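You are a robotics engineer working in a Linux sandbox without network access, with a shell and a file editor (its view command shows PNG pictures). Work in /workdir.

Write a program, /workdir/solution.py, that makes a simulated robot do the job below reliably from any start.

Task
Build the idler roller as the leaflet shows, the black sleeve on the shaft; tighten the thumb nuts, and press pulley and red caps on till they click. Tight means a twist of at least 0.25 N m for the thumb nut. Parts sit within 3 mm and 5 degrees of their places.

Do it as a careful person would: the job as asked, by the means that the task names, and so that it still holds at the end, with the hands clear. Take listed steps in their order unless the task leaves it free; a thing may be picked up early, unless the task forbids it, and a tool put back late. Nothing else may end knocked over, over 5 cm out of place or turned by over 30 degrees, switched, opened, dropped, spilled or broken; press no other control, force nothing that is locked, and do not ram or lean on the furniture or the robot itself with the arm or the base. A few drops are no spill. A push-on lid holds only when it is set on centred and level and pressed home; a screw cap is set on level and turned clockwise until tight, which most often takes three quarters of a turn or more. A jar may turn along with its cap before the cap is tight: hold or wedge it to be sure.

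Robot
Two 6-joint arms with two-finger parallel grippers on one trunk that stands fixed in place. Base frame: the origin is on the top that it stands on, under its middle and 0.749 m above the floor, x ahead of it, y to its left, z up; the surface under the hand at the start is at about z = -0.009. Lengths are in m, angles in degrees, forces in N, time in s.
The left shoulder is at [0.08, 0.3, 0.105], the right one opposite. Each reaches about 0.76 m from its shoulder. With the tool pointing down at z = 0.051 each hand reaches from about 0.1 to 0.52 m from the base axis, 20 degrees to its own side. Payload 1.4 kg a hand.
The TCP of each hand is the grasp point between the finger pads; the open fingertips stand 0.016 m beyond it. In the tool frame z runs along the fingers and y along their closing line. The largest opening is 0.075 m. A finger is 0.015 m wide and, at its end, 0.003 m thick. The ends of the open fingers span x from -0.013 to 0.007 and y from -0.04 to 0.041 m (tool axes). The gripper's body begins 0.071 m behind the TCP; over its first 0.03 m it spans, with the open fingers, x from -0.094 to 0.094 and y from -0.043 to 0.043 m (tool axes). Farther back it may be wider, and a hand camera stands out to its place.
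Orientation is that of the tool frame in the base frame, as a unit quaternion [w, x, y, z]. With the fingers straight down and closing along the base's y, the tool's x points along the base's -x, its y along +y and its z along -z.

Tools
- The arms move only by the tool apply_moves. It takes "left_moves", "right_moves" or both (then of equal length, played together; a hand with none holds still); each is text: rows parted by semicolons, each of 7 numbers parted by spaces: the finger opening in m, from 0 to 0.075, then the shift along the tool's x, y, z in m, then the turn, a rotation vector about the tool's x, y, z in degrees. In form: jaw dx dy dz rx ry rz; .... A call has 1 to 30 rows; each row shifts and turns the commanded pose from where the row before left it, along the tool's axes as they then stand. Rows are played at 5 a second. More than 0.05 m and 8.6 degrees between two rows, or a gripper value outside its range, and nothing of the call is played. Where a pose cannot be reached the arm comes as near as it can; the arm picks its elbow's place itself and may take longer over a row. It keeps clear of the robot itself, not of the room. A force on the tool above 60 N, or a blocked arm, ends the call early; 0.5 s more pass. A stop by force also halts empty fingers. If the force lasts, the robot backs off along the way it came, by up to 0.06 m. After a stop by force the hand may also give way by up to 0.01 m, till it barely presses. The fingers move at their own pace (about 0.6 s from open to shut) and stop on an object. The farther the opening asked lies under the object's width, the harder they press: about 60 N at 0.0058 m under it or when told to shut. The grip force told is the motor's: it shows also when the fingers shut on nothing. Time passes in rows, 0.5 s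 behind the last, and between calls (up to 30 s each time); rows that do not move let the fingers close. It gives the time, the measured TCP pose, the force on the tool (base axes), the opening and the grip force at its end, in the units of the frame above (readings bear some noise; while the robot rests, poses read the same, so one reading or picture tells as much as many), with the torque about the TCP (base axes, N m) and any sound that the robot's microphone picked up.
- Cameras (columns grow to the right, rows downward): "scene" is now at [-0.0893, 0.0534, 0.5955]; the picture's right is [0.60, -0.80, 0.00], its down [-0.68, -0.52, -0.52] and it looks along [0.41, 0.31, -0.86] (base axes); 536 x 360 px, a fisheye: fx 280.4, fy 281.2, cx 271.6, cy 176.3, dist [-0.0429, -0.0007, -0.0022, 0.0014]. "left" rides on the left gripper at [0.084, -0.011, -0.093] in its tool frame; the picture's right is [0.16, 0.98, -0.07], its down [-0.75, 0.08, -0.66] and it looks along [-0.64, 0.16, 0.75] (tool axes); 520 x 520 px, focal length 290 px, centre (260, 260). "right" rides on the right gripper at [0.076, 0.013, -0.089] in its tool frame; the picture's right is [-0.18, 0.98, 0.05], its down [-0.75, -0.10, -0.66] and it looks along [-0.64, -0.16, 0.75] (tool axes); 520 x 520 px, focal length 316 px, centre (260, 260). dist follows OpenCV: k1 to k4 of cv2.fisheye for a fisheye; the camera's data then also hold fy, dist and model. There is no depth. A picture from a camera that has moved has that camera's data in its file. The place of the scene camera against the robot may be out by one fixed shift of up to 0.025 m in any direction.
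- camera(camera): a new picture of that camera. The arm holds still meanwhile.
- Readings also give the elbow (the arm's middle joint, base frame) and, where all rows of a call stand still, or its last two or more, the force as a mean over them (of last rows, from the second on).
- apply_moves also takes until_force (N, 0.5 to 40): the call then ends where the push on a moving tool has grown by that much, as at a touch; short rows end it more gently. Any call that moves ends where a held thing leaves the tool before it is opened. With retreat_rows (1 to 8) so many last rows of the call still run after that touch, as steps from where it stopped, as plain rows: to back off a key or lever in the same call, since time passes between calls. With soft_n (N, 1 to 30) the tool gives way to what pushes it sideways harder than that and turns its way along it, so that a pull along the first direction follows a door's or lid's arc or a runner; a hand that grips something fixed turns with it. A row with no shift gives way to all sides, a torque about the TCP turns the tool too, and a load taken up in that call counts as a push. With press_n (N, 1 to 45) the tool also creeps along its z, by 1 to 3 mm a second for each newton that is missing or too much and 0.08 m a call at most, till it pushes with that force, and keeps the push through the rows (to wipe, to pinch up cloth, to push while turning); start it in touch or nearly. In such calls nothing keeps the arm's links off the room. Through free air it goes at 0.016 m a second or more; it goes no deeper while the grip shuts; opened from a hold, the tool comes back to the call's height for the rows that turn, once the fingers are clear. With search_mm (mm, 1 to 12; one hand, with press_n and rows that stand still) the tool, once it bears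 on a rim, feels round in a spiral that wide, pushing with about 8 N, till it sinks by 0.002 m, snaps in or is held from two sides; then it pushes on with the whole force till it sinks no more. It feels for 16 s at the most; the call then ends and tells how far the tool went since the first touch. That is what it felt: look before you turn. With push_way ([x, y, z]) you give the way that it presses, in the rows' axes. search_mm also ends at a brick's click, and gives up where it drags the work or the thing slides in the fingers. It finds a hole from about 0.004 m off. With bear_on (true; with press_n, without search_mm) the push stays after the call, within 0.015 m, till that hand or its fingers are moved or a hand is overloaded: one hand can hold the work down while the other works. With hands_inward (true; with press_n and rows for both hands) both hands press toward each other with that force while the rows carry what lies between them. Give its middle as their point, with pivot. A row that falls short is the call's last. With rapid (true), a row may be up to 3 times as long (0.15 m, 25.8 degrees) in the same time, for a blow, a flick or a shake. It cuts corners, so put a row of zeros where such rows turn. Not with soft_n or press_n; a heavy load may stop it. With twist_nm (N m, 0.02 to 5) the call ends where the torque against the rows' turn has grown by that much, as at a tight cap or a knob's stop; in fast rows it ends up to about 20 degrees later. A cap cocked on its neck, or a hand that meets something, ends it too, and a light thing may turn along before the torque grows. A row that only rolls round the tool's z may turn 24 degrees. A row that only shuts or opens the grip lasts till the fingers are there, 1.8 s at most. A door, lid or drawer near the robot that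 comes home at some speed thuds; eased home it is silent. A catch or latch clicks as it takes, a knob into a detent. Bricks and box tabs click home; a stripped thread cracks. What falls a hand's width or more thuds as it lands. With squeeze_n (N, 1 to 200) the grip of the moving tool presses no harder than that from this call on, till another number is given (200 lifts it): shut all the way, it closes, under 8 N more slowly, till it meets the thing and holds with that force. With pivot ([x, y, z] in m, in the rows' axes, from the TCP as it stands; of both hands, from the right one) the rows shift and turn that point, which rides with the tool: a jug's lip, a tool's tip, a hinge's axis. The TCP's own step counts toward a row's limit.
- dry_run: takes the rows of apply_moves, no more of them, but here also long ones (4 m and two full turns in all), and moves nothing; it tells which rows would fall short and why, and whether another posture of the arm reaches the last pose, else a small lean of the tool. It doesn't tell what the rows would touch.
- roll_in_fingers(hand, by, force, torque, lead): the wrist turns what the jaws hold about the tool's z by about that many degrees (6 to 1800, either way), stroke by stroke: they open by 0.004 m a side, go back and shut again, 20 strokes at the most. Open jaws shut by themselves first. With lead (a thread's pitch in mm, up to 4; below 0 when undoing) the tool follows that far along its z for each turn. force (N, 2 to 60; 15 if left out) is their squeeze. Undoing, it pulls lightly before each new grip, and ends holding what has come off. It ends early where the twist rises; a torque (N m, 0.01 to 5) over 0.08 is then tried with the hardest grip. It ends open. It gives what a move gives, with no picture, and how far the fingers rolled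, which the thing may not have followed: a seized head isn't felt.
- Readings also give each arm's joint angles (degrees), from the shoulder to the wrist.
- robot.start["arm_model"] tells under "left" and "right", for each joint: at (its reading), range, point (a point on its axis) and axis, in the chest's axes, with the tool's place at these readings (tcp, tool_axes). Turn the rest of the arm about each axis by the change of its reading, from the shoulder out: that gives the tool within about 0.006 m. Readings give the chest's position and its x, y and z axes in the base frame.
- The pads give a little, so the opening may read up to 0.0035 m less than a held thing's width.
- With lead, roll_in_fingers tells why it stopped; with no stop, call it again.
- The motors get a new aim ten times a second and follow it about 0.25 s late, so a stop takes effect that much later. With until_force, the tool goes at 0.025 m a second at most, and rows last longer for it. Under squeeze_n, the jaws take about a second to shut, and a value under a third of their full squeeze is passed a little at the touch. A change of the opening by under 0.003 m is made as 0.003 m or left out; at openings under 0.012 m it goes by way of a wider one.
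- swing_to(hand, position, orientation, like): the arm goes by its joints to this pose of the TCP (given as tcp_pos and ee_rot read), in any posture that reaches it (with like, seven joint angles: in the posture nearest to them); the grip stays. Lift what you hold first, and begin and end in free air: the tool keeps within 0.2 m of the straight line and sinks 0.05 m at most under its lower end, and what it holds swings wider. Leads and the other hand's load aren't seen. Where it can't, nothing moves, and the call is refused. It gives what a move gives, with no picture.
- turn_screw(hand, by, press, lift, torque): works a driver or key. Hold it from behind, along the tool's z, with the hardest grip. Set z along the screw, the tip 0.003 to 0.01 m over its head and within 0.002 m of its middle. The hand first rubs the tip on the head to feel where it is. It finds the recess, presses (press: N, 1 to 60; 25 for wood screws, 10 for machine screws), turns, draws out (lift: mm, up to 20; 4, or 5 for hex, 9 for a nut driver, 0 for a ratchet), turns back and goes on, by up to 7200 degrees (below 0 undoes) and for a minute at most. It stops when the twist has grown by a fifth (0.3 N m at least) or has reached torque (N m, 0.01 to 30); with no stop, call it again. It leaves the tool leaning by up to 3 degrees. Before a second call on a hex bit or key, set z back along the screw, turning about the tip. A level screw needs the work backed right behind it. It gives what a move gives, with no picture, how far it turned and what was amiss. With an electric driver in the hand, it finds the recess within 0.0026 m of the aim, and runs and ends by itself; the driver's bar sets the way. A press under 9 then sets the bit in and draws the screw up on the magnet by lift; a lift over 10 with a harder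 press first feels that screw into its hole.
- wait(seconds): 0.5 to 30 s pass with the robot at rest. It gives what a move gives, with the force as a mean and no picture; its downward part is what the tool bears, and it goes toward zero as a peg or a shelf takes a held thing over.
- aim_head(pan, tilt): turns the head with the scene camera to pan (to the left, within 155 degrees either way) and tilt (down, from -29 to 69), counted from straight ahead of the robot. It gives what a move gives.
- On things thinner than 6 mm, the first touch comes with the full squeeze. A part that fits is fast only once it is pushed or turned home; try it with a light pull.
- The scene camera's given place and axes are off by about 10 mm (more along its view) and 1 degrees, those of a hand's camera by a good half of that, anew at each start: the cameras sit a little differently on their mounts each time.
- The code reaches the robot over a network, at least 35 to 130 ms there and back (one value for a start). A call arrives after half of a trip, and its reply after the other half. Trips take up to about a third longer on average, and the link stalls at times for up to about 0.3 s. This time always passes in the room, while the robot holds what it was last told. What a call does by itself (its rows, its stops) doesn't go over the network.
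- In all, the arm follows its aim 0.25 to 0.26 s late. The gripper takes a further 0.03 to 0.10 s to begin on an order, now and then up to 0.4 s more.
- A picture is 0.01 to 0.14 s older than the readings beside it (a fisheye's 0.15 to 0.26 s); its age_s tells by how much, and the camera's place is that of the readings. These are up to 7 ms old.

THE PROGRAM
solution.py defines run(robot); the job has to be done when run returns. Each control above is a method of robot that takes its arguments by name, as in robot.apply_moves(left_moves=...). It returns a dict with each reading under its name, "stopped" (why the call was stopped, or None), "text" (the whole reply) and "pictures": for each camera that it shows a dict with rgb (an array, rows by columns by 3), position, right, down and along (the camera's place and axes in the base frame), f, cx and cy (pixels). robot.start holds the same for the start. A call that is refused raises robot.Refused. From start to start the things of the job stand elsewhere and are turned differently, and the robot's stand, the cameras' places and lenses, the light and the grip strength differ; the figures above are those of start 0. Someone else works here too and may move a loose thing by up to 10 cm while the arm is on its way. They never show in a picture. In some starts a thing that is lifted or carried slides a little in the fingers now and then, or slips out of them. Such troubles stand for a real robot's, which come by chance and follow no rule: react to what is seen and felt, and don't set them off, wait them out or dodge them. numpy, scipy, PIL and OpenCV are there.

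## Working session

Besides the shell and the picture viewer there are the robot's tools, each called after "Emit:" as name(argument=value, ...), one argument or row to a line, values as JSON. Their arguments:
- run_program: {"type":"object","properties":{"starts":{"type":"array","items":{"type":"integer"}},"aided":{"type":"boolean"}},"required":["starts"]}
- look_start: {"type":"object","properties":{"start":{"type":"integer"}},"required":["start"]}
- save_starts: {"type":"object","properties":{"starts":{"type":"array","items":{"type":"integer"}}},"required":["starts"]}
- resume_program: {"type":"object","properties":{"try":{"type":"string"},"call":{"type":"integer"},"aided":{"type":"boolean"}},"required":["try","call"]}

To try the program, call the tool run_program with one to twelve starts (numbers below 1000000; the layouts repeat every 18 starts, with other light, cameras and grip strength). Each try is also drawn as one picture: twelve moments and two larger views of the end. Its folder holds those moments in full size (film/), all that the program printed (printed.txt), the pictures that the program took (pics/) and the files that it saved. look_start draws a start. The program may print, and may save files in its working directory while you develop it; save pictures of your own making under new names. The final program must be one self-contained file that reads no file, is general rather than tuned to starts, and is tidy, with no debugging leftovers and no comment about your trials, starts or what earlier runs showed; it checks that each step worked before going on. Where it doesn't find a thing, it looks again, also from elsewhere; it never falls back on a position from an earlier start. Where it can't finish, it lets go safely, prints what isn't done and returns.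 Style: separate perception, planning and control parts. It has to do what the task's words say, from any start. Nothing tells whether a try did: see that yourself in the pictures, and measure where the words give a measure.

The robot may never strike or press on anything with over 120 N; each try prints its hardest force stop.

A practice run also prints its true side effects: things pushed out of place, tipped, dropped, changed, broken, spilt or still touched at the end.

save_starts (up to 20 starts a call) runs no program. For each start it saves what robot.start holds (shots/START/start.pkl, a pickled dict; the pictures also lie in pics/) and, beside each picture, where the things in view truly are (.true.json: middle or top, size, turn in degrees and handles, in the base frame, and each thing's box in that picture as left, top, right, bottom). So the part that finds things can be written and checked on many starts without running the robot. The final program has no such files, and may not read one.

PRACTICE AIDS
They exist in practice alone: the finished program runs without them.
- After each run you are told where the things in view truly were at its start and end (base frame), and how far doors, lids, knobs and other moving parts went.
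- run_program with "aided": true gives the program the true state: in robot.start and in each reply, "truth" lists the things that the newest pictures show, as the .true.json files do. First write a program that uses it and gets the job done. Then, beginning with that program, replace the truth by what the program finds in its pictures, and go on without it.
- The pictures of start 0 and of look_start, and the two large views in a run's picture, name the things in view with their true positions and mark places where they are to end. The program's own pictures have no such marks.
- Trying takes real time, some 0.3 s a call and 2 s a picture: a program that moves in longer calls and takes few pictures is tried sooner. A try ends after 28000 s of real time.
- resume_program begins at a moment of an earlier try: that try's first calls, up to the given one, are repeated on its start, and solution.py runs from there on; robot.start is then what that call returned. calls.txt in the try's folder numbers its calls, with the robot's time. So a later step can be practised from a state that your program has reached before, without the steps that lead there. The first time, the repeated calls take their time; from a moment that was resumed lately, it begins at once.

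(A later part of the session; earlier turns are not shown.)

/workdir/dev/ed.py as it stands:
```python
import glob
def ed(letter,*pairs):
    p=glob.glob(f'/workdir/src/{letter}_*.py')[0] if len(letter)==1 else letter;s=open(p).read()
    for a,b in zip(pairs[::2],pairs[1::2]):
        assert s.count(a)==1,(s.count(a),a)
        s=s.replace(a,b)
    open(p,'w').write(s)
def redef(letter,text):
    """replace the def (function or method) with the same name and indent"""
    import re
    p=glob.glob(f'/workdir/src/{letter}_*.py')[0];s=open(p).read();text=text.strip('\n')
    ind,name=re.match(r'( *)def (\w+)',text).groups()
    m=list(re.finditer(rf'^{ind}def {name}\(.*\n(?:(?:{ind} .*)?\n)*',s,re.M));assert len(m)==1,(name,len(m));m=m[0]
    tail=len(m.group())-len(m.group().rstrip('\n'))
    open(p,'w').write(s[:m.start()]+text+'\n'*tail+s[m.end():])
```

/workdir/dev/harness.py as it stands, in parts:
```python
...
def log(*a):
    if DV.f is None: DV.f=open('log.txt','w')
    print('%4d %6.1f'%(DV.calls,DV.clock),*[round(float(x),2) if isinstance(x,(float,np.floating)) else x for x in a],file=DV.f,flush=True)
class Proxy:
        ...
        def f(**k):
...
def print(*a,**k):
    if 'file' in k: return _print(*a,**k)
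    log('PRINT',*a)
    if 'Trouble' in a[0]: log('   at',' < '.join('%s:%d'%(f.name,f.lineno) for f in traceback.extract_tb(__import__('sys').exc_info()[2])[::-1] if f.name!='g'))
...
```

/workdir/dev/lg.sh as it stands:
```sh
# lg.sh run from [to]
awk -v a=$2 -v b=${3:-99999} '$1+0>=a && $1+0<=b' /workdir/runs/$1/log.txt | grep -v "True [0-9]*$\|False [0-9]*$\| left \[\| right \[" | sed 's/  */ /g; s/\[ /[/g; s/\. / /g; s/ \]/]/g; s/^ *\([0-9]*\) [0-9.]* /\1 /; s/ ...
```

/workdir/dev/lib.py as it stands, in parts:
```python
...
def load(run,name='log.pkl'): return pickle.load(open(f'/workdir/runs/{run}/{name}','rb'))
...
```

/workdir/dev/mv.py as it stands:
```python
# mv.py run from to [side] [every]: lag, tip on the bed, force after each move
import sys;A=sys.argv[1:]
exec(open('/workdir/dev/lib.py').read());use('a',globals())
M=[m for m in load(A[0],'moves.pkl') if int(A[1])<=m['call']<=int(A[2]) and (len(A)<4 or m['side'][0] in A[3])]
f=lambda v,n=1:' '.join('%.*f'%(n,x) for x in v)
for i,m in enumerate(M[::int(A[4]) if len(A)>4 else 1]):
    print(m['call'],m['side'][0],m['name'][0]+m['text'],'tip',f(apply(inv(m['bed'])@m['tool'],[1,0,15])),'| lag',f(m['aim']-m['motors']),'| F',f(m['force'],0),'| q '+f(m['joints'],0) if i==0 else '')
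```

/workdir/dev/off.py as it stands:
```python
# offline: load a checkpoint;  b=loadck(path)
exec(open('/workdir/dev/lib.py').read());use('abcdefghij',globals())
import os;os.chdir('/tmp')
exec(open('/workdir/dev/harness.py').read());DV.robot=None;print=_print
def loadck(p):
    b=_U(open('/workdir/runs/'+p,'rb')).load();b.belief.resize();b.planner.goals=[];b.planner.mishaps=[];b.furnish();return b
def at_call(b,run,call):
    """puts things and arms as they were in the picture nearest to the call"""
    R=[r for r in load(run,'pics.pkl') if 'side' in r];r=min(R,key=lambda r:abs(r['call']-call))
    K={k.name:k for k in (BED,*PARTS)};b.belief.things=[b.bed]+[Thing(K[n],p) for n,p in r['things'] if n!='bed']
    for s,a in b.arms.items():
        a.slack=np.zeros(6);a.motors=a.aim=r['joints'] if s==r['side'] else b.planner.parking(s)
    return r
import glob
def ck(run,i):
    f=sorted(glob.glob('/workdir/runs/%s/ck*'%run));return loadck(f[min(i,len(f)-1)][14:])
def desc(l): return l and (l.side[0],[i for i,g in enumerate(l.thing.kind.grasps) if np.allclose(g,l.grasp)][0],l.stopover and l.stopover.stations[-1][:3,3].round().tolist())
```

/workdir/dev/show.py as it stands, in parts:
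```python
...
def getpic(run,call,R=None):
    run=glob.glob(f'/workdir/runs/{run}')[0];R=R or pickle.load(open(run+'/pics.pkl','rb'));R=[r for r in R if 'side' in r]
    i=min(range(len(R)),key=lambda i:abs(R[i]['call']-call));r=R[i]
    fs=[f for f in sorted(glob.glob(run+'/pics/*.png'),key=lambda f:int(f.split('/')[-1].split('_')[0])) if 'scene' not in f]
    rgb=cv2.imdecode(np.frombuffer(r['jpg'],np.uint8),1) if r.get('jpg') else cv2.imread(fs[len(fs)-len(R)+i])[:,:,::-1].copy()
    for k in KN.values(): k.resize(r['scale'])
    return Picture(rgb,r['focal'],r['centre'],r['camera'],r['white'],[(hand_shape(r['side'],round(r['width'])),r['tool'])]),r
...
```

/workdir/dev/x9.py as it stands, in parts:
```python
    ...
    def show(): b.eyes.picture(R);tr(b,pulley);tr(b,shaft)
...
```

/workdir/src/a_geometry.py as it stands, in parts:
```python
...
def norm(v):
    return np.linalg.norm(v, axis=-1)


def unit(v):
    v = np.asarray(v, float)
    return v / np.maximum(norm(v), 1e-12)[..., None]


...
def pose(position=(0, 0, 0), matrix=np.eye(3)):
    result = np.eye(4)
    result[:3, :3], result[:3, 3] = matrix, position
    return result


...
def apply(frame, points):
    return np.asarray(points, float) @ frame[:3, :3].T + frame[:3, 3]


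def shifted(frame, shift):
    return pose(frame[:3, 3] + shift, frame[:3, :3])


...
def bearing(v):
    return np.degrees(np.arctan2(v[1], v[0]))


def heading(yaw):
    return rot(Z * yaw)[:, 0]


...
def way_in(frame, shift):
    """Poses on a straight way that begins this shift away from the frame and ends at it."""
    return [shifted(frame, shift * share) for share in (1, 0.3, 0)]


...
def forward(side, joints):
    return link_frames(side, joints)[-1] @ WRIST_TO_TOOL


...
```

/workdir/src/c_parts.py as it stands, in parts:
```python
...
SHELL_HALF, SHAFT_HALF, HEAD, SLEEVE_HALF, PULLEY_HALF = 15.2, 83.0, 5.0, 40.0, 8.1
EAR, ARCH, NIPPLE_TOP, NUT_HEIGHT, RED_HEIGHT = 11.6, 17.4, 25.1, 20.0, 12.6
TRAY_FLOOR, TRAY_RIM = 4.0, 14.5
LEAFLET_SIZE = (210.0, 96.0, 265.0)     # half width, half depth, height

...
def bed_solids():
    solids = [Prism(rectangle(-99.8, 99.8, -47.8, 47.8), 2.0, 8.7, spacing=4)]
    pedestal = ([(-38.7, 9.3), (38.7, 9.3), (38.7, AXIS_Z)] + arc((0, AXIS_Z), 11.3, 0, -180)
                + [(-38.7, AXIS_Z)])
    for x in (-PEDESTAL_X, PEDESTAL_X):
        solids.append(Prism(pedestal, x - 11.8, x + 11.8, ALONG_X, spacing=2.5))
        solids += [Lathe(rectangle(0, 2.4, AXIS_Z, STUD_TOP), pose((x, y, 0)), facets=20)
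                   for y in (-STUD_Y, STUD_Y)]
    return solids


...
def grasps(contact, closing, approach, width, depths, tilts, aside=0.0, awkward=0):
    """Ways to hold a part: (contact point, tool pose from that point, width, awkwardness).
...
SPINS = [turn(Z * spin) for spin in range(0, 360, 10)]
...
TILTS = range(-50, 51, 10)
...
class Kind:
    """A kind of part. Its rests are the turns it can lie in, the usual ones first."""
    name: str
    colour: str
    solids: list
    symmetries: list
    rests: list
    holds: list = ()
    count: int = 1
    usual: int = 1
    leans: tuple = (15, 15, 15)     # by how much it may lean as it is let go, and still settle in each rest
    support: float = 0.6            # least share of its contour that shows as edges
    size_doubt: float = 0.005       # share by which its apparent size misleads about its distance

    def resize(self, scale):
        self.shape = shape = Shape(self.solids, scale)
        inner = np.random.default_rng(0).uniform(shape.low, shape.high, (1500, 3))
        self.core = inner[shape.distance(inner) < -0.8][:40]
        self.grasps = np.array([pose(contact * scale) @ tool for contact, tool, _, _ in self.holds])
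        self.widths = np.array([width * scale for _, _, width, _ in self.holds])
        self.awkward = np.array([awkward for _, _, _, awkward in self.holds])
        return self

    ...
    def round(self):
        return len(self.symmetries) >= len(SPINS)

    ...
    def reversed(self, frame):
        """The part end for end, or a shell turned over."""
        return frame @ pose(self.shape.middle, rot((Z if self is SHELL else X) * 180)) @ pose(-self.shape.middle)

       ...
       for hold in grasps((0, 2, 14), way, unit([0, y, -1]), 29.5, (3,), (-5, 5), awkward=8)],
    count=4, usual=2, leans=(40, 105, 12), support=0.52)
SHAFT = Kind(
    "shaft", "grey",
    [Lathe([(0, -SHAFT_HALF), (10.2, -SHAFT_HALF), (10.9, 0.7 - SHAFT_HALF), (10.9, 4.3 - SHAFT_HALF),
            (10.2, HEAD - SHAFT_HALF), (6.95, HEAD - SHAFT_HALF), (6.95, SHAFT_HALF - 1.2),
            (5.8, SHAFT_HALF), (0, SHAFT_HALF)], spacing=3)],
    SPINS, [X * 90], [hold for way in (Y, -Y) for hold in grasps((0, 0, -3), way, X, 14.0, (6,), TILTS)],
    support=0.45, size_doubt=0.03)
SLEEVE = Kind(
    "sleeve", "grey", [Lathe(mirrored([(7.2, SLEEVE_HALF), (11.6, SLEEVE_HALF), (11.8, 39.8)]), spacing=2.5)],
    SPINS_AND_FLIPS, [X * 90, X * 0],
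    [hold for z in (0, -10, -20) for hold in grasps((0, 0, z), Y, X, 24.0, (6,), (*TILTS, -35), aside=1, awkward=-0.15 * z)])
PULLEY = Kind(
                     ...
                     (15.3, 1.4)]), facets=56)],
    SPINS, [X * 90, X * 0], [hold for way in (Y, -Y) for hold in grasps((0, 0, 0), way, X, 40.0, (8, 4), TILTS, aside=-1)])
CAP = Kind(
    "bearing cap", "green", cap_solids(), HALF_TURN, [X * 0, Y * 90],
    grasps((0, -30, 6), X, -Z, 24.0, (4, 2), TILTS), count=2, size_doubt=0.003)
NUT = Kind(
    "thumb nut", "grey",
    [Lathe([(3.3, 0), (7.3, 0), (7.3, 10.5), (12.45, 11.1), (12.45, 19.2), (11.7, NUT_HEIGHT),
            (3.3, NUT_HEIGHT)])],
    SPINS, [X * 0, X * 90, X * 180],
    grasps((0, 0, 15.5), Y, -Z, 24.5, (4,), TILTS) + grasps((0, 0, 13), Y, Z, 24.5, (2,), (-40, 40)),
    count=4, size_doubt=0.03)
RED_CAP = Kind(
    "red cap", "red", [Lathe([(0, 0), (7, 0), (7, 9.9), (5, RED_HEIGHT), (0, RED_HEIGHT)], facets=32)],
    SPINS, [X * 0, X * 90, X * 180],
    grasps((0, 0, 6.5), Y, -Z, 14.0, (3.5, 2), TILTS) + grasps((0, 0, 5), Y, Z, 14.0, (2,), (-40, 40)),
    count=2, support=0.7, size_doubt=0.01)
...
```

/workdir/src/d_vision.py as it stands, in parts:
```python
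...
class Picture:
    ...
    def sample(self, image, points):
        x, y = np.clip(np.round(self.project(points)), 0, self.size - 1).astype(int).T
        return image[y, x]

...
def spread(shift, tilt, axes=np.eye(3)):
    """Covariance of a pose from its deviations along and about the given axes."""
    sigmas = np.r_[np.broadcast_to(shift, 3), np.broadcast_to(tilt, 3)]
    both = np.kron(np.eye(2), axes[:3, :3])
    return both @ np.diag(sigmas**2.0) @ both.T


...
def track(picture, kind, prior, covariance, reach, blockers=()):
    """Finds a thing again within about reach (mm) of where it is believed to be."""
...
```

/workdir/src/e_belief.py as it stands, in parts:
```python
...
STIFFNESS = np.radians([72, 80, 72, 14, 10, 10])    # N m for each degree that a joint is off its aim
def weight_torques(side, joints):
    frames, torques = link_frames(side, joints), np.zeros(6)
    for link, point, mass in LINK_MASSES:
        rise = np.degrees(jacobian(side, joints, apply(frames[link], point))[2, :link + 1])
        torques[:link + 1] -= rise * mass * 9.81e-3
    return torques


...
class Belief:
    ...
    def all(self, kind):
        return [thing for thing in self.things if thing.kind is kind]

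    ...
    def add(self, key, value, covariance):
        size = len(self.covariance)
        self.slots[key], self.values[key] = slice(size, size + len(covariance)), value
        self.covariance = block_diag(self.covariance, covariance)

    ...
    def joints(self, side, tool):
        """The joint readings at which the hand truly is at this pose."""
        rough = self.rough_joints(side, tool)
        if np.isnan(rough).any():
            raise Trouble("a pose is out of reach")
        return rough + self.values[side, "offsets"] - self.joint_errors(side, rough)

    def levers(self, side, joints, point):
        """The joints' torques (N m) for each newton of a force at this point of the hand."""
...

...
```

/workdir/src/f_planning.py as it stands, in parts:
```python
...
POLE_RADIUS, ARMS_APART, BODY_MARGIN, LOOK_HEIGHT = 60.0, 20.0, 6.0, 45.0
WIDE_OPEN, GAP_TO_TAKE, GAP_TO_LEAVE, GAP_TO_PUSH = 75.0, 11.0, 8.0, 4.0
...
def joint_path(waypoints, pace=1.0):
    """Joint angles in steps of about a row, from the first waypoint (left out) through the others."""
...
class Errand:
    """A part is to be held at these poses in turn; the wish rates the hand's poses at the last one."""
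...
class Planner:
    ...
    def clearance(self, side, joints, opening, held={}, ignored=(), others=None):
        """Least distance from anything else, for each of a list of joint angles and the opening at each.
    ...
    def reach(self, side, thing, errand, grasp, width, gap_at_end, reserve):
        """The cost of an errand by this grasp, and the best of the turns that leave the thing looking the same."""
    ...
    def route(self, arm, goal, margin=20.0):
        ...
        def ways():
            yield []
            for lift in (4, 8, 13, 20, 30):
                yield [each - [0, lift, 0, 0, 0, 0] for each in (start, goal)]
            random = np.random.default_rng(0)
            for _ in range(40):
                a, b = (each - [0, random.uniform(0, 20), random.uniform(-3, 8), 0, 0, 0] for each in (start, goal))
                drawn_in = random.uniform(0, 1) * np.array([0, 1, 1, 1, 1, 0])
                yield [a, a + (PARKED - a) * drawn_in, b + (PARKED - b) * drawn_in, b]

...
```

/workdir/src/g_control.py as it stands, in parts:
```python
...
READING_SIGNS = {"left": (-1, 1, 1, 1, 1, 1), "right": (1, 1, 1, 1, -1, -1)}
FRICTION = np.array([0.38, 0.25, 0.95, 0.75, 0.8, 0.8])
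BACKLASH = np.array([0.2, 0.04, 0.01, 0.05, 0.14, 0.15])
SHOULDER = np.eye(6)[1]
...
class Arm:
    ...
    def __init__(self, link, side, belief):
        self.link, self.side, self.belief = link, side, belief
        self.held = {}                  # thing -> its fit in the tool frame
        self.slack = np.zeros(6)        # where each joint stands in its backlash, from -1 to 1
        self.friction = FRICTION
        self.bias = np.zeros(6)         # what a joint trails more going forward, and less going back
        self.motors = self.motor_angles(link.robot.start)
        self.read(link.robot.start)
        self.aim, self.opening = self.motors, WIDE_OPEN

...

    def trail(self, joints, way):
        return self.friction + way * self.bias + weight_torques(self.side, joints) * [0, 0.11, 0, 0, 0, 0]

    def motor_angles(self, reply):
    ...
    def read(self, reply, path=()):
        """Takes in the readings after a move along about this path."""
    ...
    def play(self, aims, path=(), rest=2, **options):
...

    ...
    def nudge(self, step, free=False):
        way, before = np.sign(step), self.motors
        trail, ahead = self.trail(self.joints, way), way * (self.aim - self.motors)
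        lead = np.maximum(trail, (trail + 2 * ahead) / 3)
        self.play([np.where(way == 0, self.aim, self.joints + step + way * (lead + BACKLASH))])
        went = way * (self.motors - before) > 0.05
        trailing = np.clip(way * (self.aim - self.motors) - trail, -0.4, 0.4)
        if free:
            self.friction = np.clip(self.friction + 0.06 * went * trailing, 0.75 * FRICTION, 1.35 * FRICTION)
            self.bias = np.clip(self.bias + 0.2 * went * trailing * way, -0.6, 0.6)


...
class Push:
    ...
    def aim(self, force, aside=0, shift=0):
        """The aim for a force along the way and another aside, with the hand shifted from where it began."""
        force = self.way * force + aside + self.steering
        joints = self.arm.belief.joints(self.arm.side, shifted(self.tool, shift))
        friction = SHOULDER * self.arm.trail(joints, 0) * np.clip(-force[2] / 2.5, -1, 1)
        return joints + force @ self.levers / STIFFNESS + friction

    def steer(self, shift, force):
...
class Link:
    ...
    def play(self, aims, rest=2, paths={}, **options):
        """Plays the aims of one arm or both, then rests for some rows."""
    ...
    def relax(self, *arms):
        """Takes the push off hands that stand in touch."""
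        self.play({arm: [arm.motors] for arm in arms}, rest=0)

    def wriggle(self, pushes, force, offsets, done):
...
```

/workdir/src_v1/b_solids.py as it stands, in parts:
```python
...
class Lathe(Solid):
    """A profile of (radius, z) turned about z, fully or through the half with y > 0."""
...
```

```bash
cd /workdir; cat > dev/slips.py <<'E'
import sys,glob,pickle,numpy as np,re
N={'shell':'bearing shell','shaft':'idler shaft','sleeve':'roller sleeve','pulley':'belt pulley','bearing cap':'bearing cap','thumb nut':'thumb nut','red cap':'nipple cap'}
for d in sorted(glob.glob('/workdir/runs/'+sys.argv[1]+'*')):
    try: L=open(d+'/log.txt',errors='ignore').read().split('\n');R=pickle.load(open(d+'/pics.pkl','rb'))
    except Exception: continue
    n=0
    for i,l in enumerate(L):
        m=re.search(r' LEG (.*?) (\[.*?\])',l)
        if m: leg=m.groups()
        if '  grip' in l: n+=1
        if '>>' in l and 'left the tool' in l:
            c=int(l[:4]);seen=set();o=[]
            for r in R:
                for t in r['truth']:
                    s=(tuple(round(x*1000) for x in t['centre']),t['tilt'])
                    if t['name']==N[leg[0]] and s not in seen:
                        seen.add(s)
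                        if c<r['call']: o.append((r['call'],s))
            res=[x for x in L[i:] if 'RESULT' in x][:1]
            print(d[14:],c,'grip',n,*leg,o[:1],res and ' '.join(res[0].split()[:6:5]))
E
python dev/slips.py "0[45]"
```

```text
040_start1 187 grip 5 sleeve [114. -32.   5.] [] 187 False
049_start1 621 grip 9 shell [124. 527.   3.] [(622, ((330, 270, 20), 30))] 699 True
049_start16 190 grip 3 shell [208. 120.   5.] [(196, ((266, 103, 3), 15))] 231 True
049_start16 608 grip 12 shell [209. 122.   3.] [(638, ((230, 23, 27), 179))] 676 True
049_start4 586 grip 13 bearing cap [ 389. -191.   13.] [(594, ((381, -205, 14), 0))] 669 True
050_start55 671 grip 12 bearing cap [377. -59.   9.] [(677, ((373, -58, 7), 0))] 713 True
050_start64 123 grip 2 shell [198. 530.   5.] [(132, ((198, 532, 4), 15))] 161 True
054_start72 253 grip 5 sleeve [117.  31.   4.] [(262, ((208, 61, 2), 90))] 349 True
054_start72 631 grip 12 bearing cap [363. -67.   9.] [(637, ((347, 98, 38), 90))] 925 True
054_start76 189 grip 4 sleeve [363. 413.  12.] [(200, ((143, -28, 9), 90))] 271 True
054_start76 957 grip 41 thumb nut [209.  30.   8.] [(963, ((225, 24, 10), 90))] 1154 True
054_start83 163 grip 2 shell [241. 201.   7.] [(171, ((241, 187, 4), 15))] 281 True
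054_start83 530 grip 8 shell [264.  36.   7.] [(536, ((383, -243, 20), 9))] 1292 False
054_start83 825 grip 10 shell [227.  93.   6.] [(831, ((324, 12, 14), 180))] 1292 False
```

```bash
cd /workdir; W=150 sh dev/lg.sh 054_start72 436 480 | grep -v "^[0-9]* bed s\| at \|TRUTH\| s0" | head -40; python dev/mv.py 054_start72 436 456 r 1 | cut -c1-120; W=150 sh dev/lg.sh 054_start81 200 | grep "PRINT\|lower\|>>" | cut -c1-140; grep -a LEG runs/054_start81/log.txt | tail -12 | cut -c1-100
```

```text
438 measure True shaft [6.7 -0 32.8]
440 measure True shaft [5.6 -0 32.8]
442 measure True shaft [5.7 -0.1 32.7]
443 settle True 1 [-0.2 0.8 0.1 0 0.7 -0.1]
444 settle True 1 [0.2 -0.1 0.2 0.2 0.9 0.4]
447 settle False 3 [0.9 0.1 -0.2 0 0.9 1.1]
449 >> apply_moves {} the right forearm leant on something, up to 6 N
450 measure True pulley [81.3 0 32.8]
452 measure True pulley [81.2 0 32.8]
454 measure True pulley [81.2 0 32.8]
455 settle True 1 [0.1 -0.4 1 -0.4 -0 -0.2]
456 ramp ('r', [94.8, -1.5, 32.8]) ('l', [-77.0, 4.2, 29.2]) [4 5 -1.] [-4 -3 -1.]
457 ramp ('r', [93.6, -0.8, 34.7]) ('l', [-76.7, 4.4, 29.4]) [4 6 -1.] [-7 -5 -1.]
458 ramp ('r', [93.3, -0.7, 35.0]) ('l', [-75.8, 4.7, 32.0]) [5 8 -0.] [-8 -9 -1.]
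459 ramp ('r', [93.0, -1.1, 34.8]) ('l', [-75.1, 4.7, 32.0]) [6 12 -1.] [-4 -11 0.]
460 ramp ('r', [92.9, -1.3, 34.7]) ('l', [-74.4, 4.6, 32.4]) [8 16 -2.] [-8 -12 -0.]
461 ramp ('r', [92.3, -1.1, 35.3]) ('l', [-74.0, 4.9, 32.7]) [7 17 -1.] [-6 -15 0.]
462 ramp ('r', [92.0, -1.1, 34.9]) ('l', [-73.3, 4.7, 32.6]) [9 21 -2.] [-11 -18 2.]
463 ramp ('r', [91.6, -1.3, 34.9]) ('l', [-71.7, 3.8, 32.2]) [10 23 -2.] [-8 -18 3.]
464 ramp ('r', [91.1, -1.4, 34.8]) ('l', [-71.1, 3.8, 32.6]) [11 25 -1.] [-14 -23 3.]
465 ramp ('r', [90.8, -1.4, 34.7]) ('l', [-70.7, 3.8, 32.9]) [11 26 -2.] [-5 -23 4.]
466 ramp ('r', [90.6, -1.4, 35.4]) ('l', [-70.2, 4.0, 33.0]) [13 29 -1.] [-16 -26 1.]
467 ramp ('r', [90.4, -1.5, 34.8]) ('l', [-69.6, 4.0, 35.0]) [16 32 -0.] [-12 -27 2.]
468 ramp ('r', [89.8, -1.7, 35.0]) ('l', [-69.0, 4.1, 35.1]) [14 32 -1.] [-12 -30 2.]
469 ramp ('r', [89.3, -1.7, 35.0]) ('l', [-68.5, 4.4, 35.2]) [14 34 0.] [-10 -31 3.]
470 ramp ('r', [88.8, -1.7, 34.9]) ('l', [-68.3, 4.5, 35.2]) [15 36 -0.] [-11 -34 3.]
471 ramp ('r', [88.6, -1.7, 35.6]) ('l', [-67.8, 4.6, 35.2]) [16 40 -1.] [-20 -38 2.]
472 ramp ('r', [87.8, -1.5, 35.4]) ('l', [-67.1, 4.5, 35.4]) [18 43 1.] [-13 -38 2.]
473 ramp ('r', [95.3, -3.7, 28.0]) ('l', [-75.4, 5.7, 34.5]) [-1 -0 -0.] [6 2 -1.]
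477 PRINT Trouble with pressing the pulley home: the pulley did not click.
448 r s tip 78.2 0.7 58.2 | lag -0.4 -2.0 -0.8 0.7 0.1 0.8 | F -0 0 -2 | q 56 41 -28 -33 5 6
449 r aJ tip 123.1 -3.8 30.4 | lag -0.2 1.0 0.3 0.0 1.4 0.4 | F -3 0 0 
451 r aJ tip 105.6 -3.1 32.6 | lag 0.2 1.5 -0.8 -1.0 1.3 -1.0 | F -6 -2 1 
453 r aJ tip 96.4 -1.4 31.9 | lag 0.3 1.1 -0.2 -1.1 1.2 -1.2 | F -5 -2 1 
455 r aJ tip 95.9 -2.2 32.7 | lag 0.4 1.1 -0.2 -1.0 1.4 -1.2 | F -4 -2 0 
456 r aJ tip 94.8 -1.5 32.8 | lag 0.2 0.5 -1.4 -1.0 0.7 -0.3 | F -4 -3 -1 
209 lower True [0.6 -0.2 0.9 -0.2 -0.3 0.3]
251 PRINT Trouble with the sleeve: the sleeve is not where it was.
284 PRINT Trouble with the sleeve: the fingers do not get round the sleeve.
321 PRINT Trouble with the sleeve: no free way for the right arm.
428 PRINT Trouble with the sleeve: the sleeve does not go onto the shaft.
481 PRINT Trouble with the sleeve: no free way for the right arm.
582 PRINT Trouble with the sleeve: the sleeve does not go onto the shaft.
638 PRINT Trouble with the sleeve: no free way for the right arm.
646 PRINT Trouble with the sleeve: no free way for the right arm.
 263  366.3  LEG sleeve [254. 233.   5.] right [11] None
 293  428.4  LEG sleeve [254. 232.   5.] left [5] [120.  60.   6.]
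 317  461.1  LEG sleeve [120.  63.   5.] right [2] None
 326  486.9  LEG sleeve [120.  63.   5.] left [6] [240. 120.   5.]
 350  517.9  LEG sleeve [239. 122.   5.] right [14] None
 452  671.1  LEG sleeve [240. 125.   5.] left [5] [120.  60.   5.]
 477  706.9  LEG sleeve [121.  62.   5.] right [2] None
 486  733.9  LEG sleeve [121.  62.   5.] left [7] [210. 150.   5.]
 511  769.1  LEG sleeve [208. 154.   5.] right [11] None
 608  918.7  LEG sleeve [208. 155.   5.] left [6] [120.  60.   5.]
 634  953.3  LEG sleeve [99. 60.  5.] right [5] [150. 120.   5.]
 643  981.1  LEG sleeve [99. 60.  5.] right [5] [150. 120.   5.]
```

```bash
cd /workdir; cat > dev/clicks.py <<'E'
import sys,glob,re,numpy as np
for d in sorted(glob.glob('/workdir/runs/'+sys.argv[1]+'*')):
    try: L=open(d+'/log.txt',errors='ignore').read().split('\n')
    except Exception: continue
    o=[];n=0;F=''
    for l in L:
        if '== STEP' in l: st=l.split()[4]
        if '    ramp' in l:
            n+=1;F='/'.join('%d'%np.linalg.norm([float(x) for x in f.split()]) for f in re.findall(r'\[([^\],]*)\]',l))
        elif 'heard' in l: o.append('s%s:%s n%d F%s'%(st,l.split('heard: ')[1],n,F if n else ''))
        else: n=0
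    if o: print(d[14:],' | '.join(o))
E
python dev/clicks.py "0[45][094]"
```

```text
044_start11 s3:snap n0 F
049_start1 s6:snap n4 F14/14
049_start14 s6:snap n5 F17/14
049_start16 s6:snap n6 F19/14
049_start2 s6:snap n7 F22/21
049_start4 s6:snap n9 F26/24
049_start6 s6:snap n10 F25/25
049_start9 s6:snap n9 F27/25
050_start55 s6:snap n7 F21/21 | s15:snap n10 F32/0 | s17:snap n7 F24/1
050_start57 s6:snap n6 F21/15
050_start59 s6:snap n14 F39/37 | s15:snap n1 F3/5 | s17:snap n0 F
050_start61 s6:snap n8 F23/21 | s15:snap n2 F3/9
050_start66 s6:snap n11 F31/26
050_start67 s6:snap n8 F24/19 | s15:snap n2 F3/8 | s17:snap n2 F3/9
050_start68 s6:snap n9 F27/26 | s15:snap n5 F1/18 | s17:snap n4 F1/15
050_start69 s6:snap n9 F30/22 | s16:snap n9 F28/2 | s17:snap n7 F25/3
050_start70 s6:snap n7 F22/17
050_start71 s6:snap n11 F30/27 | s15:snap n7 F23/0 | s18:snap n6 F20/1
054_start72 s6:snap n7 F21/21
054_start74 s6:snap n8 F26/24 | s15:snap n2 F1/8 | s17:snap n0 F
054_start76 s6:snap n10 F28/26
054_start78 s6:snap n7 F19/18 | s15:snap n6 F3/22
054_start80 s6:snap n4 F15/11 | s15:snap n2 F4/8 | s17:snap n0 F
054_start82 s6:snap n7 F24/18 | s15:snap n0 F | s17:snap n0 F
054_start83 s6:snap n8 F26/21
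054_start84 s6:snap n9 F28/22 | s15:snap n0 F | s15:thud n0 F
```

```bash
cd /workdir; cat > /tmp/t24.py <<'E'
exec(open('/workdir/dev/off.py').read())
run='054_start81'
b=ck(run,3);r=at_call(b,run,317)
print(b.bed.pose[:3,3],bearing(b.bed.pose[:3,0]),b.planner.parkings)
for a in b.arms.values(): a.motors=a.aim=b.planner.parkings[a.side];a.held={}
s=b.belief.all(SLEEVE)[0];print(s.pose.round(2))
g=SLEEVE.grasps[2]
c,t=b.planner.reach('right',s,Errand(way_in(s.pose,Z*LOOK_HEIGHT)),g,24,GAP_TO_TAKE,4);print(c)
T=shifted(s.pose@t@g,Z*LOOK_HEIGHT);q=b.belief.joints('right',T);print(T.round(2),q)
a=b.arms['right'];a.opening=54
for w in (35,54,75): print(w,b.planner.clearance('right',joint_path([a.joints,q]),w).round())
print(b.planner.clearance('right',[q-[0,k,0,0,0,0] for k in (0,4,8,13,20,30)],75).round(),b.planner.clearance('right',[q-[k,0,0,0,0,0] for k in (0,4,8,13,20,30)],75).round())
E
python /tmp/t24.py
```

```text
[375.38 141.54  -5.72] -119.27171551520945 {'left': array([ 60., -10.,  22., -12.,   0.,   0.]), 'right': array([-60., -10.,  22., -12.,   0.,   0.])}
[[  0.01   0.94   0.34 119.59]
 [  0.     0.34  -0.94  63.2 ]
 [ -1.     0.01  -0.     5.44]
 [  0.     0.     0.     1.  ]]
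1.1916989538133715
[[  0.3   -0.94  -0.16 120.76]
 [ -0.81  -0.34   0.47  59.76]
 [ -0.5   -0.01  -0.87  58.73]
 [  0.     0.     0.     1.  ]] [ 76.4    6.5   24.46 -58.43  15.    30.99]
35 [ 90.  97. 105. 111. 108. 105. 103. 100.  22.  22.  93.  90.  88.   5. -15. -17. -22. -26.  -9.  10.  31.  47.  66.  64.  61.  59.  57.  56.  54.  49.  27.   6.]
54 [ 90.  97. 105. 110. 107. 105. 102.  99.  22.  22.  92.  89.  87.   5. -15. -17. -22. -26.  -9.  10.  31.  47.  65.  63.  61.  59.  57.  55.  53.  49.  27.   6.]
75 [ 90.  97. 105. 109. 106. 104. 101.  98.  22.  22.  91.  88.  86.   5. -15. -17. -22. -26.  -9.  10.  28.  43.  61.  62.  60.  59.  57.  55.  53.  49.  27.   6.]
[  6.   4.   0.  -7. -20. -38.] [ 6. 27. 26. 49. 50. 30.]
```

```bash
cd /workdir; cp -r src src_v2; cat > /tmp/e1.py <<'E'
exec(open('/workdir/dev/ed.py').read())
ed('g','''FRICTION = np.array([0.38, 0.25, 0.95, 0.75, 0.8, 0.8])
''','''FRICTION = np.array([0.42, 0.24, 0.25, 0.66, 0.73, 0.76])   # by which a joint trails its aim,
GRIND = np.array([0, 0.122, 0.132, 0.32, 0.6, 0])           # and more for each N m that it bears
DROOP = np.array([0, 0.03, 0.05, 0.12, 0.45, 0])            # for each N m of the arm's own weight
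''','''        self.friction = FRICTION
        self.bias = np.zeros(6)         # what a joint trails more going forward, and less going back
''','''        self.load = 0.0                 # N, borne while the fingers grip
        self.friction = np.zeros(6)     # what a joint is found to trail more than usual,
        self.bias = np.zeros(6)         # and more going forward but less going back
''','''    def trail(self, joints, way):
        return self.friction + way * self.bias + weight_torques(self.side, joints) * [0, 0.11, 0, 0, 0, 0]
''','''    def burden(self, joints):
        """How far friction holds each joint back, and how far weight pulls it off its aim."""
        load = self.load * (self.opening == 0 and self.width > 3)
        own, extra = weight_torques(self.side, joints), -load * self.belief.levers(self.side, joints, forward(self.side, joints)[:3, 3])[2]
        return FRICTION + self.friction + GRIND * abs(own + extra), DROOP * own + extra / STIFFNESS

    def trail(self, joints, way):
        friction, droop = self.burden(joints)
        return friction + way * (self.bias - droop)
''','''            self.friction = np.clip(self.friction + 0.06 * went * trailing, 0.75 * FRICTION, 1.35 * FRICTION)
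''','''            self.friction = np.clip(self.friction + 0.06 * went * trailing, -0.18, 0.25)
''','''        friction = SHOULDER * self.arm.trail(joints, 0) * np.clip(-force[2] / 2.5, -1, 1)
        return joints + force @ self.levers / STIFFNESS + friction
''','''        friction, droop = self.arm.burden(joints)
        return joints + force @ self.levers / STIFFNESS + SHOULDER * friction * np.clip(-force[2] / 2.5, -1, 1) - droop
''','''        self.play({arm: [arm.motors] for arm in arms}, rest=0)
''','''        self.play({arm: [arm.motors - arm.burden(arm.joints)[1]] for arm in arms}, rest=0)
''')
ed('c','''    size_doubt: float = 0.005       # share by which its apparent size misleads about its distance
''','''    size_doubt: float = 0.005       # share by which its apparent size misleads about its distance
    weight: float = 0.0             # N
''','''leans=(40, 105, 12), support=0.52)''','''leans=(40, 105, 12), support=0.52, weight=0.15)''',
'''SHAFT = Kind(
    "shaft", "grey",
    [Lathe([(0, -SHAFT_HALF), (10.2, -SHAFT_HALF), (10.9, 0.7 - SHAFT_HALF), (10.9, 4.3 - SHAFT_HALF),
            (10.2, HEAD - SHAFT_HALF), (6.95, HEAD - SHAFT_HALF), (6.95, SHAFT_HALF - 1.2),
            (5.8, SHAFT_HALF), (0, SHAFT_HALF)], spacing=3)],
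''','''SHAFT_PROFILE = [(0, -SHAFT_HALF), (10.2, -SHAFT_HALF), (10.9, 0.7 - SHAFT_HALF), (10.9, 4.3 - SHAFT_HALF),
                 (10.2, HEAD - SHAFT_HALF), (6.95, HEAD - SHAFT_HALF), (6.95, SHAFT_HALF - 1.2), (5.8, SHAFT_HALF), (0, SHAFT_HALF)]
SHAFT_ENDS = Kind("shaft, with few points along its sides", "grey", [Lathe(SHAFT_PROFILE, spacing=10)], SPINS, [])
SHAFT = Kind(
    "shaft", "grey", [Lathe(SHAFT_PROFILE, spacing=3)],
''','''support=0.45, size_doubt=0.03)''','''support=0.45, size_doubt=0.03, weight=1.8)''',
'''awkward=-0.15 * z)])''','''awkward=-0.15 * z)],
    weight=1.5)''',
'''(8, 4), TILTS, aside=-1)])''','''(8, 4), TILTS, aside=-1)],
    weight=0.3)''',
'''    grasps((0, -30, 6), X, -Z, 24.0, (4, 2), TILTS), count=2, size_doubt=0.003)''',
'''    grasps((0, -30, 6), X, -Z, 24.0, (4, 2), TILTS)
    + [hold for way in (Z, -Z) for y in (-22, 22) for hold in grasps((-7, y, 6), way, X, 12.0, (3,), (-20, 0, 20), aside=1, awkward=3)],
    count=2, leans=(50, 15), size_doubt=0.003, weight=1.1)''',
'''    SPINS, [X * 0, X * 90, X * 180],
    grasps((0, 0, 15.5), Y, -Z, 24.5, (4,), TILTS) + grasps((0, 0, 13), Y, Z, 24.5, (2,), (-40, 40)),
    count=4, size_doubt=0.03)''','''    SPINS, [X * 0, X * 90, X * 180, X * NUT_SLANT],
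    grasps((0, 0, 15.5), Y, -Z, 24.5, (4,), TILTS) + grasps((0, 0, 13), Y, Z, 24.5, (2,), (-40, 40)),
    count=4, size_doubt=0.03, weight=0.45)''',
'''    "red cap", "red", [Lathe([(0, 0), (7, 0), (7, 9.9), (5, RED_HEIGHT), (0, RED_HEIGHT)], facets=32)],
''','''    "red cap", "red",
    [Lathe([(0, 9), (3.1, 9), (3.1, 0.3), (7, 0), (7, 9.9), (5, RED_HEIGHT), (0, RED_HEIGHT)], facets=32)],
''','''    leans: tuple = (15, 15, 15)     # by''','''    leans: tuple = (15,) * 4        # by''',
'''TRAY_FLOOR, TRAY_RIM = 4.0, 14.5
''','''PLATE, TRAY_FLOOR, TRAY_RIM = 8.7, 4.0, 14.5
NUT_SLANT = 68.0                        # from upright, of a nut that lies on the rims of its head and neck
''','''2.0, 8.7, spacing=4''','''2.0, PLATE, spacing=4''')
ed('f','''                a, b = (each - [0, random.uniform(0, 20), random.uniform(-3, 8), 0, 0, 0] for each in (start, goal))
''','''                a, b = (each - [0, random.uniform(0, 20), random.uniform(-3, 8), 0, 0, 0] for each in (start, goal))
                a[0], b[0] = [a[0], b[0]] + np.clip(b[0] - a[0], -24, 24) * random.choice([0, 0, 0.25, 0.5], 2) * [1, -1]
''')
E
python /tmp/e1.py; cat > /tmp/t25.py <<'E'
__name__='x'
exec(open('/workdir/dev/show.py').read())
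def hole(P,T):
    up=unit(P.eye-apply(T,Z*6))@T[:3,2];face=T@pose(Z*RED_CAP.shape.high[2]*(up>0))
    a,b=(np.median(P.sample(P.features[...,0],apply(face,[heading(a)*r for a in range(0,360,30)]))) for r in (1.5,4.6 if up>0 else 5.3))
    return '%.1f:%.2f'%(up,a/b)
for run,c0 in (('054_start78',1320),('054_start74',1321),('054_start80',1405),('054_start82',1281)):
  R=load(run,'pics.pkl');o=[]
  for r in R:
    f=[f for f in r['fits'] if f['kind']=='red cap' and f['ok']]
    if r['call']<c0 or r['call']>1700 or len(f)!=1 or r['width']<16: continue
    P,r=getpic(run,r['call'],R);T=P.camera@f[0]['pose']
    if T[2,3]>30: continue
    t=min([t for t in r['truth'] if t['name']=='nipple cap'],key=lambda t:norm(np.array(t['centre'])*1000-T[:3,3]))
    if t['tilt']==90 or (T[2,2]>0)!=(t['tilt']<90): T=RED_CAP.reversed(T)
    F=[track(P,RED_CAP,e,spread(3,3),6) for e in (T,RED_CAP.reversed(T))]
    o.append('%d t%d %.2f/%.2f %s %s'%(r['call'],t['tilt'],F[0].support,F[1].support,hole(P,F[0].pose),hole(P,F[1].pose)))
  print(run,*o[::2],sep=' | ')
E
python /tmp/t25.py
```

```text
Traceback (most recent call last):
  File "/tmp/t25.py", line 14, in <module>
    t=min([t for t in r['truth'] if t['name']=='nipple cap'],key=lambda t:norm(np.array(t['centre'])*1000-T[:3,3]))
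ValueError: min() iterable argument is empty
```

```bash
cd /workdir; sed -i "s/    if T\[2,3\]>30: continue/    if T[2,3]>30 or not [t for t in r['truth'] if t['name']=='nipple cap']: continue/" /tmp/t25.py; python /tmp/t25.py
```

```text
054_start78 | 1325 t0 0.84/0.75 0.9:0.99 -0.9:1.03 | 1328 t0 0.84/0.76 0.8:0.92 -0.8:0.91 | 1366 t0 0.84/0.73 0.9:0.97 -0.9:0.96 | 1369 t0 0.87/0.76 0.8:0.88 -0.8:0.90 | 1385 t0 0.79/0.73 0.9:0.98 -0.9:1.03 | 1406 t0 0.86/0.75 0.5:0.92 -0.5:1.01 | 1409 t0 0.88/0.66 0.3:1.05 -0.1:1.17 | 1430 t0 0.88/0.73 0.5:1.01 -0.5:1.27 | 1433 t0 0.90/0.69 0.3:1.16 -0.1:1.61 | 1459 t90 0.81/0.79 -0.1:0.81 0.1:0.87 | 1463 t90 0.88/0.82 -0.9:0.27 0.9:0.70 | 1467 t90 0.78/0.71 -1.0:0.25 1.0:0.47 | 1529 t90 0.91/0.82 -0.8:0.23 0.8:0.52 | 1532 t90 0.86/0.78 -1.0:0.17 0.9:0.41 | 1556 t180 0.92/0.78 -1.0:0.34 1.0:0.38 | 1560 t180 0.90/0.85 -0.9:0.18 0.9:0.30 | 1564 t180 0.87/0.80 -0.7:0.24 0.7:0.48 | 1685 t180 0.87/0.85 -0.9:0.35 0.9:0.38 | 1688 t180 0.84/0.82 -0.9:0.44 0.9:0.48
054_start74 | 1324 t0 0.90/0.75 0.9:1.04 -0.8:1.16 | 1327 t0 0.92/0.77 0.8:0.86 -0.8:0.78 | 1356 t0 0.81/0.77 0.7:0.89 -0.7:1.02 | 1359 t0 0.82/0.68 0.5:0.79 -0.6:1.05
054_start80 | 1410 t0 0.82/0.73 0.9:0.99 -0.9:0.95 | 1413 t0 0.90/0.75 0.8:0.91 -0.8:0.86 | 1441 t0 0.85/0.78 0.7:0.97 -0.7:0.96 | 1444 t0 0.86/0.65 0.6:0.87 -0.6:1.02
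054_start82 | 1286 t0 0.82/0.69 0.9:1.02 -1.0:0.97 | 1289 t0 0.82/0.72 0.9:0.93 -0.9:0.82 | 1327 t0 0.87/0.74 0.9:0.99 -0.9:0.99 | 1330 t0 0.90/0.76 0.8:0.88 -0.8:0.81 | 1349 t0 0.84/0.75 0.9:1.05 -0.9:1.04 | 1356 t0 0.83/0.72 0.9:1.03 -0.9:1.03 | 1360 t0 0.79/0.74 0.7:0.68 -0.7:1.10
```

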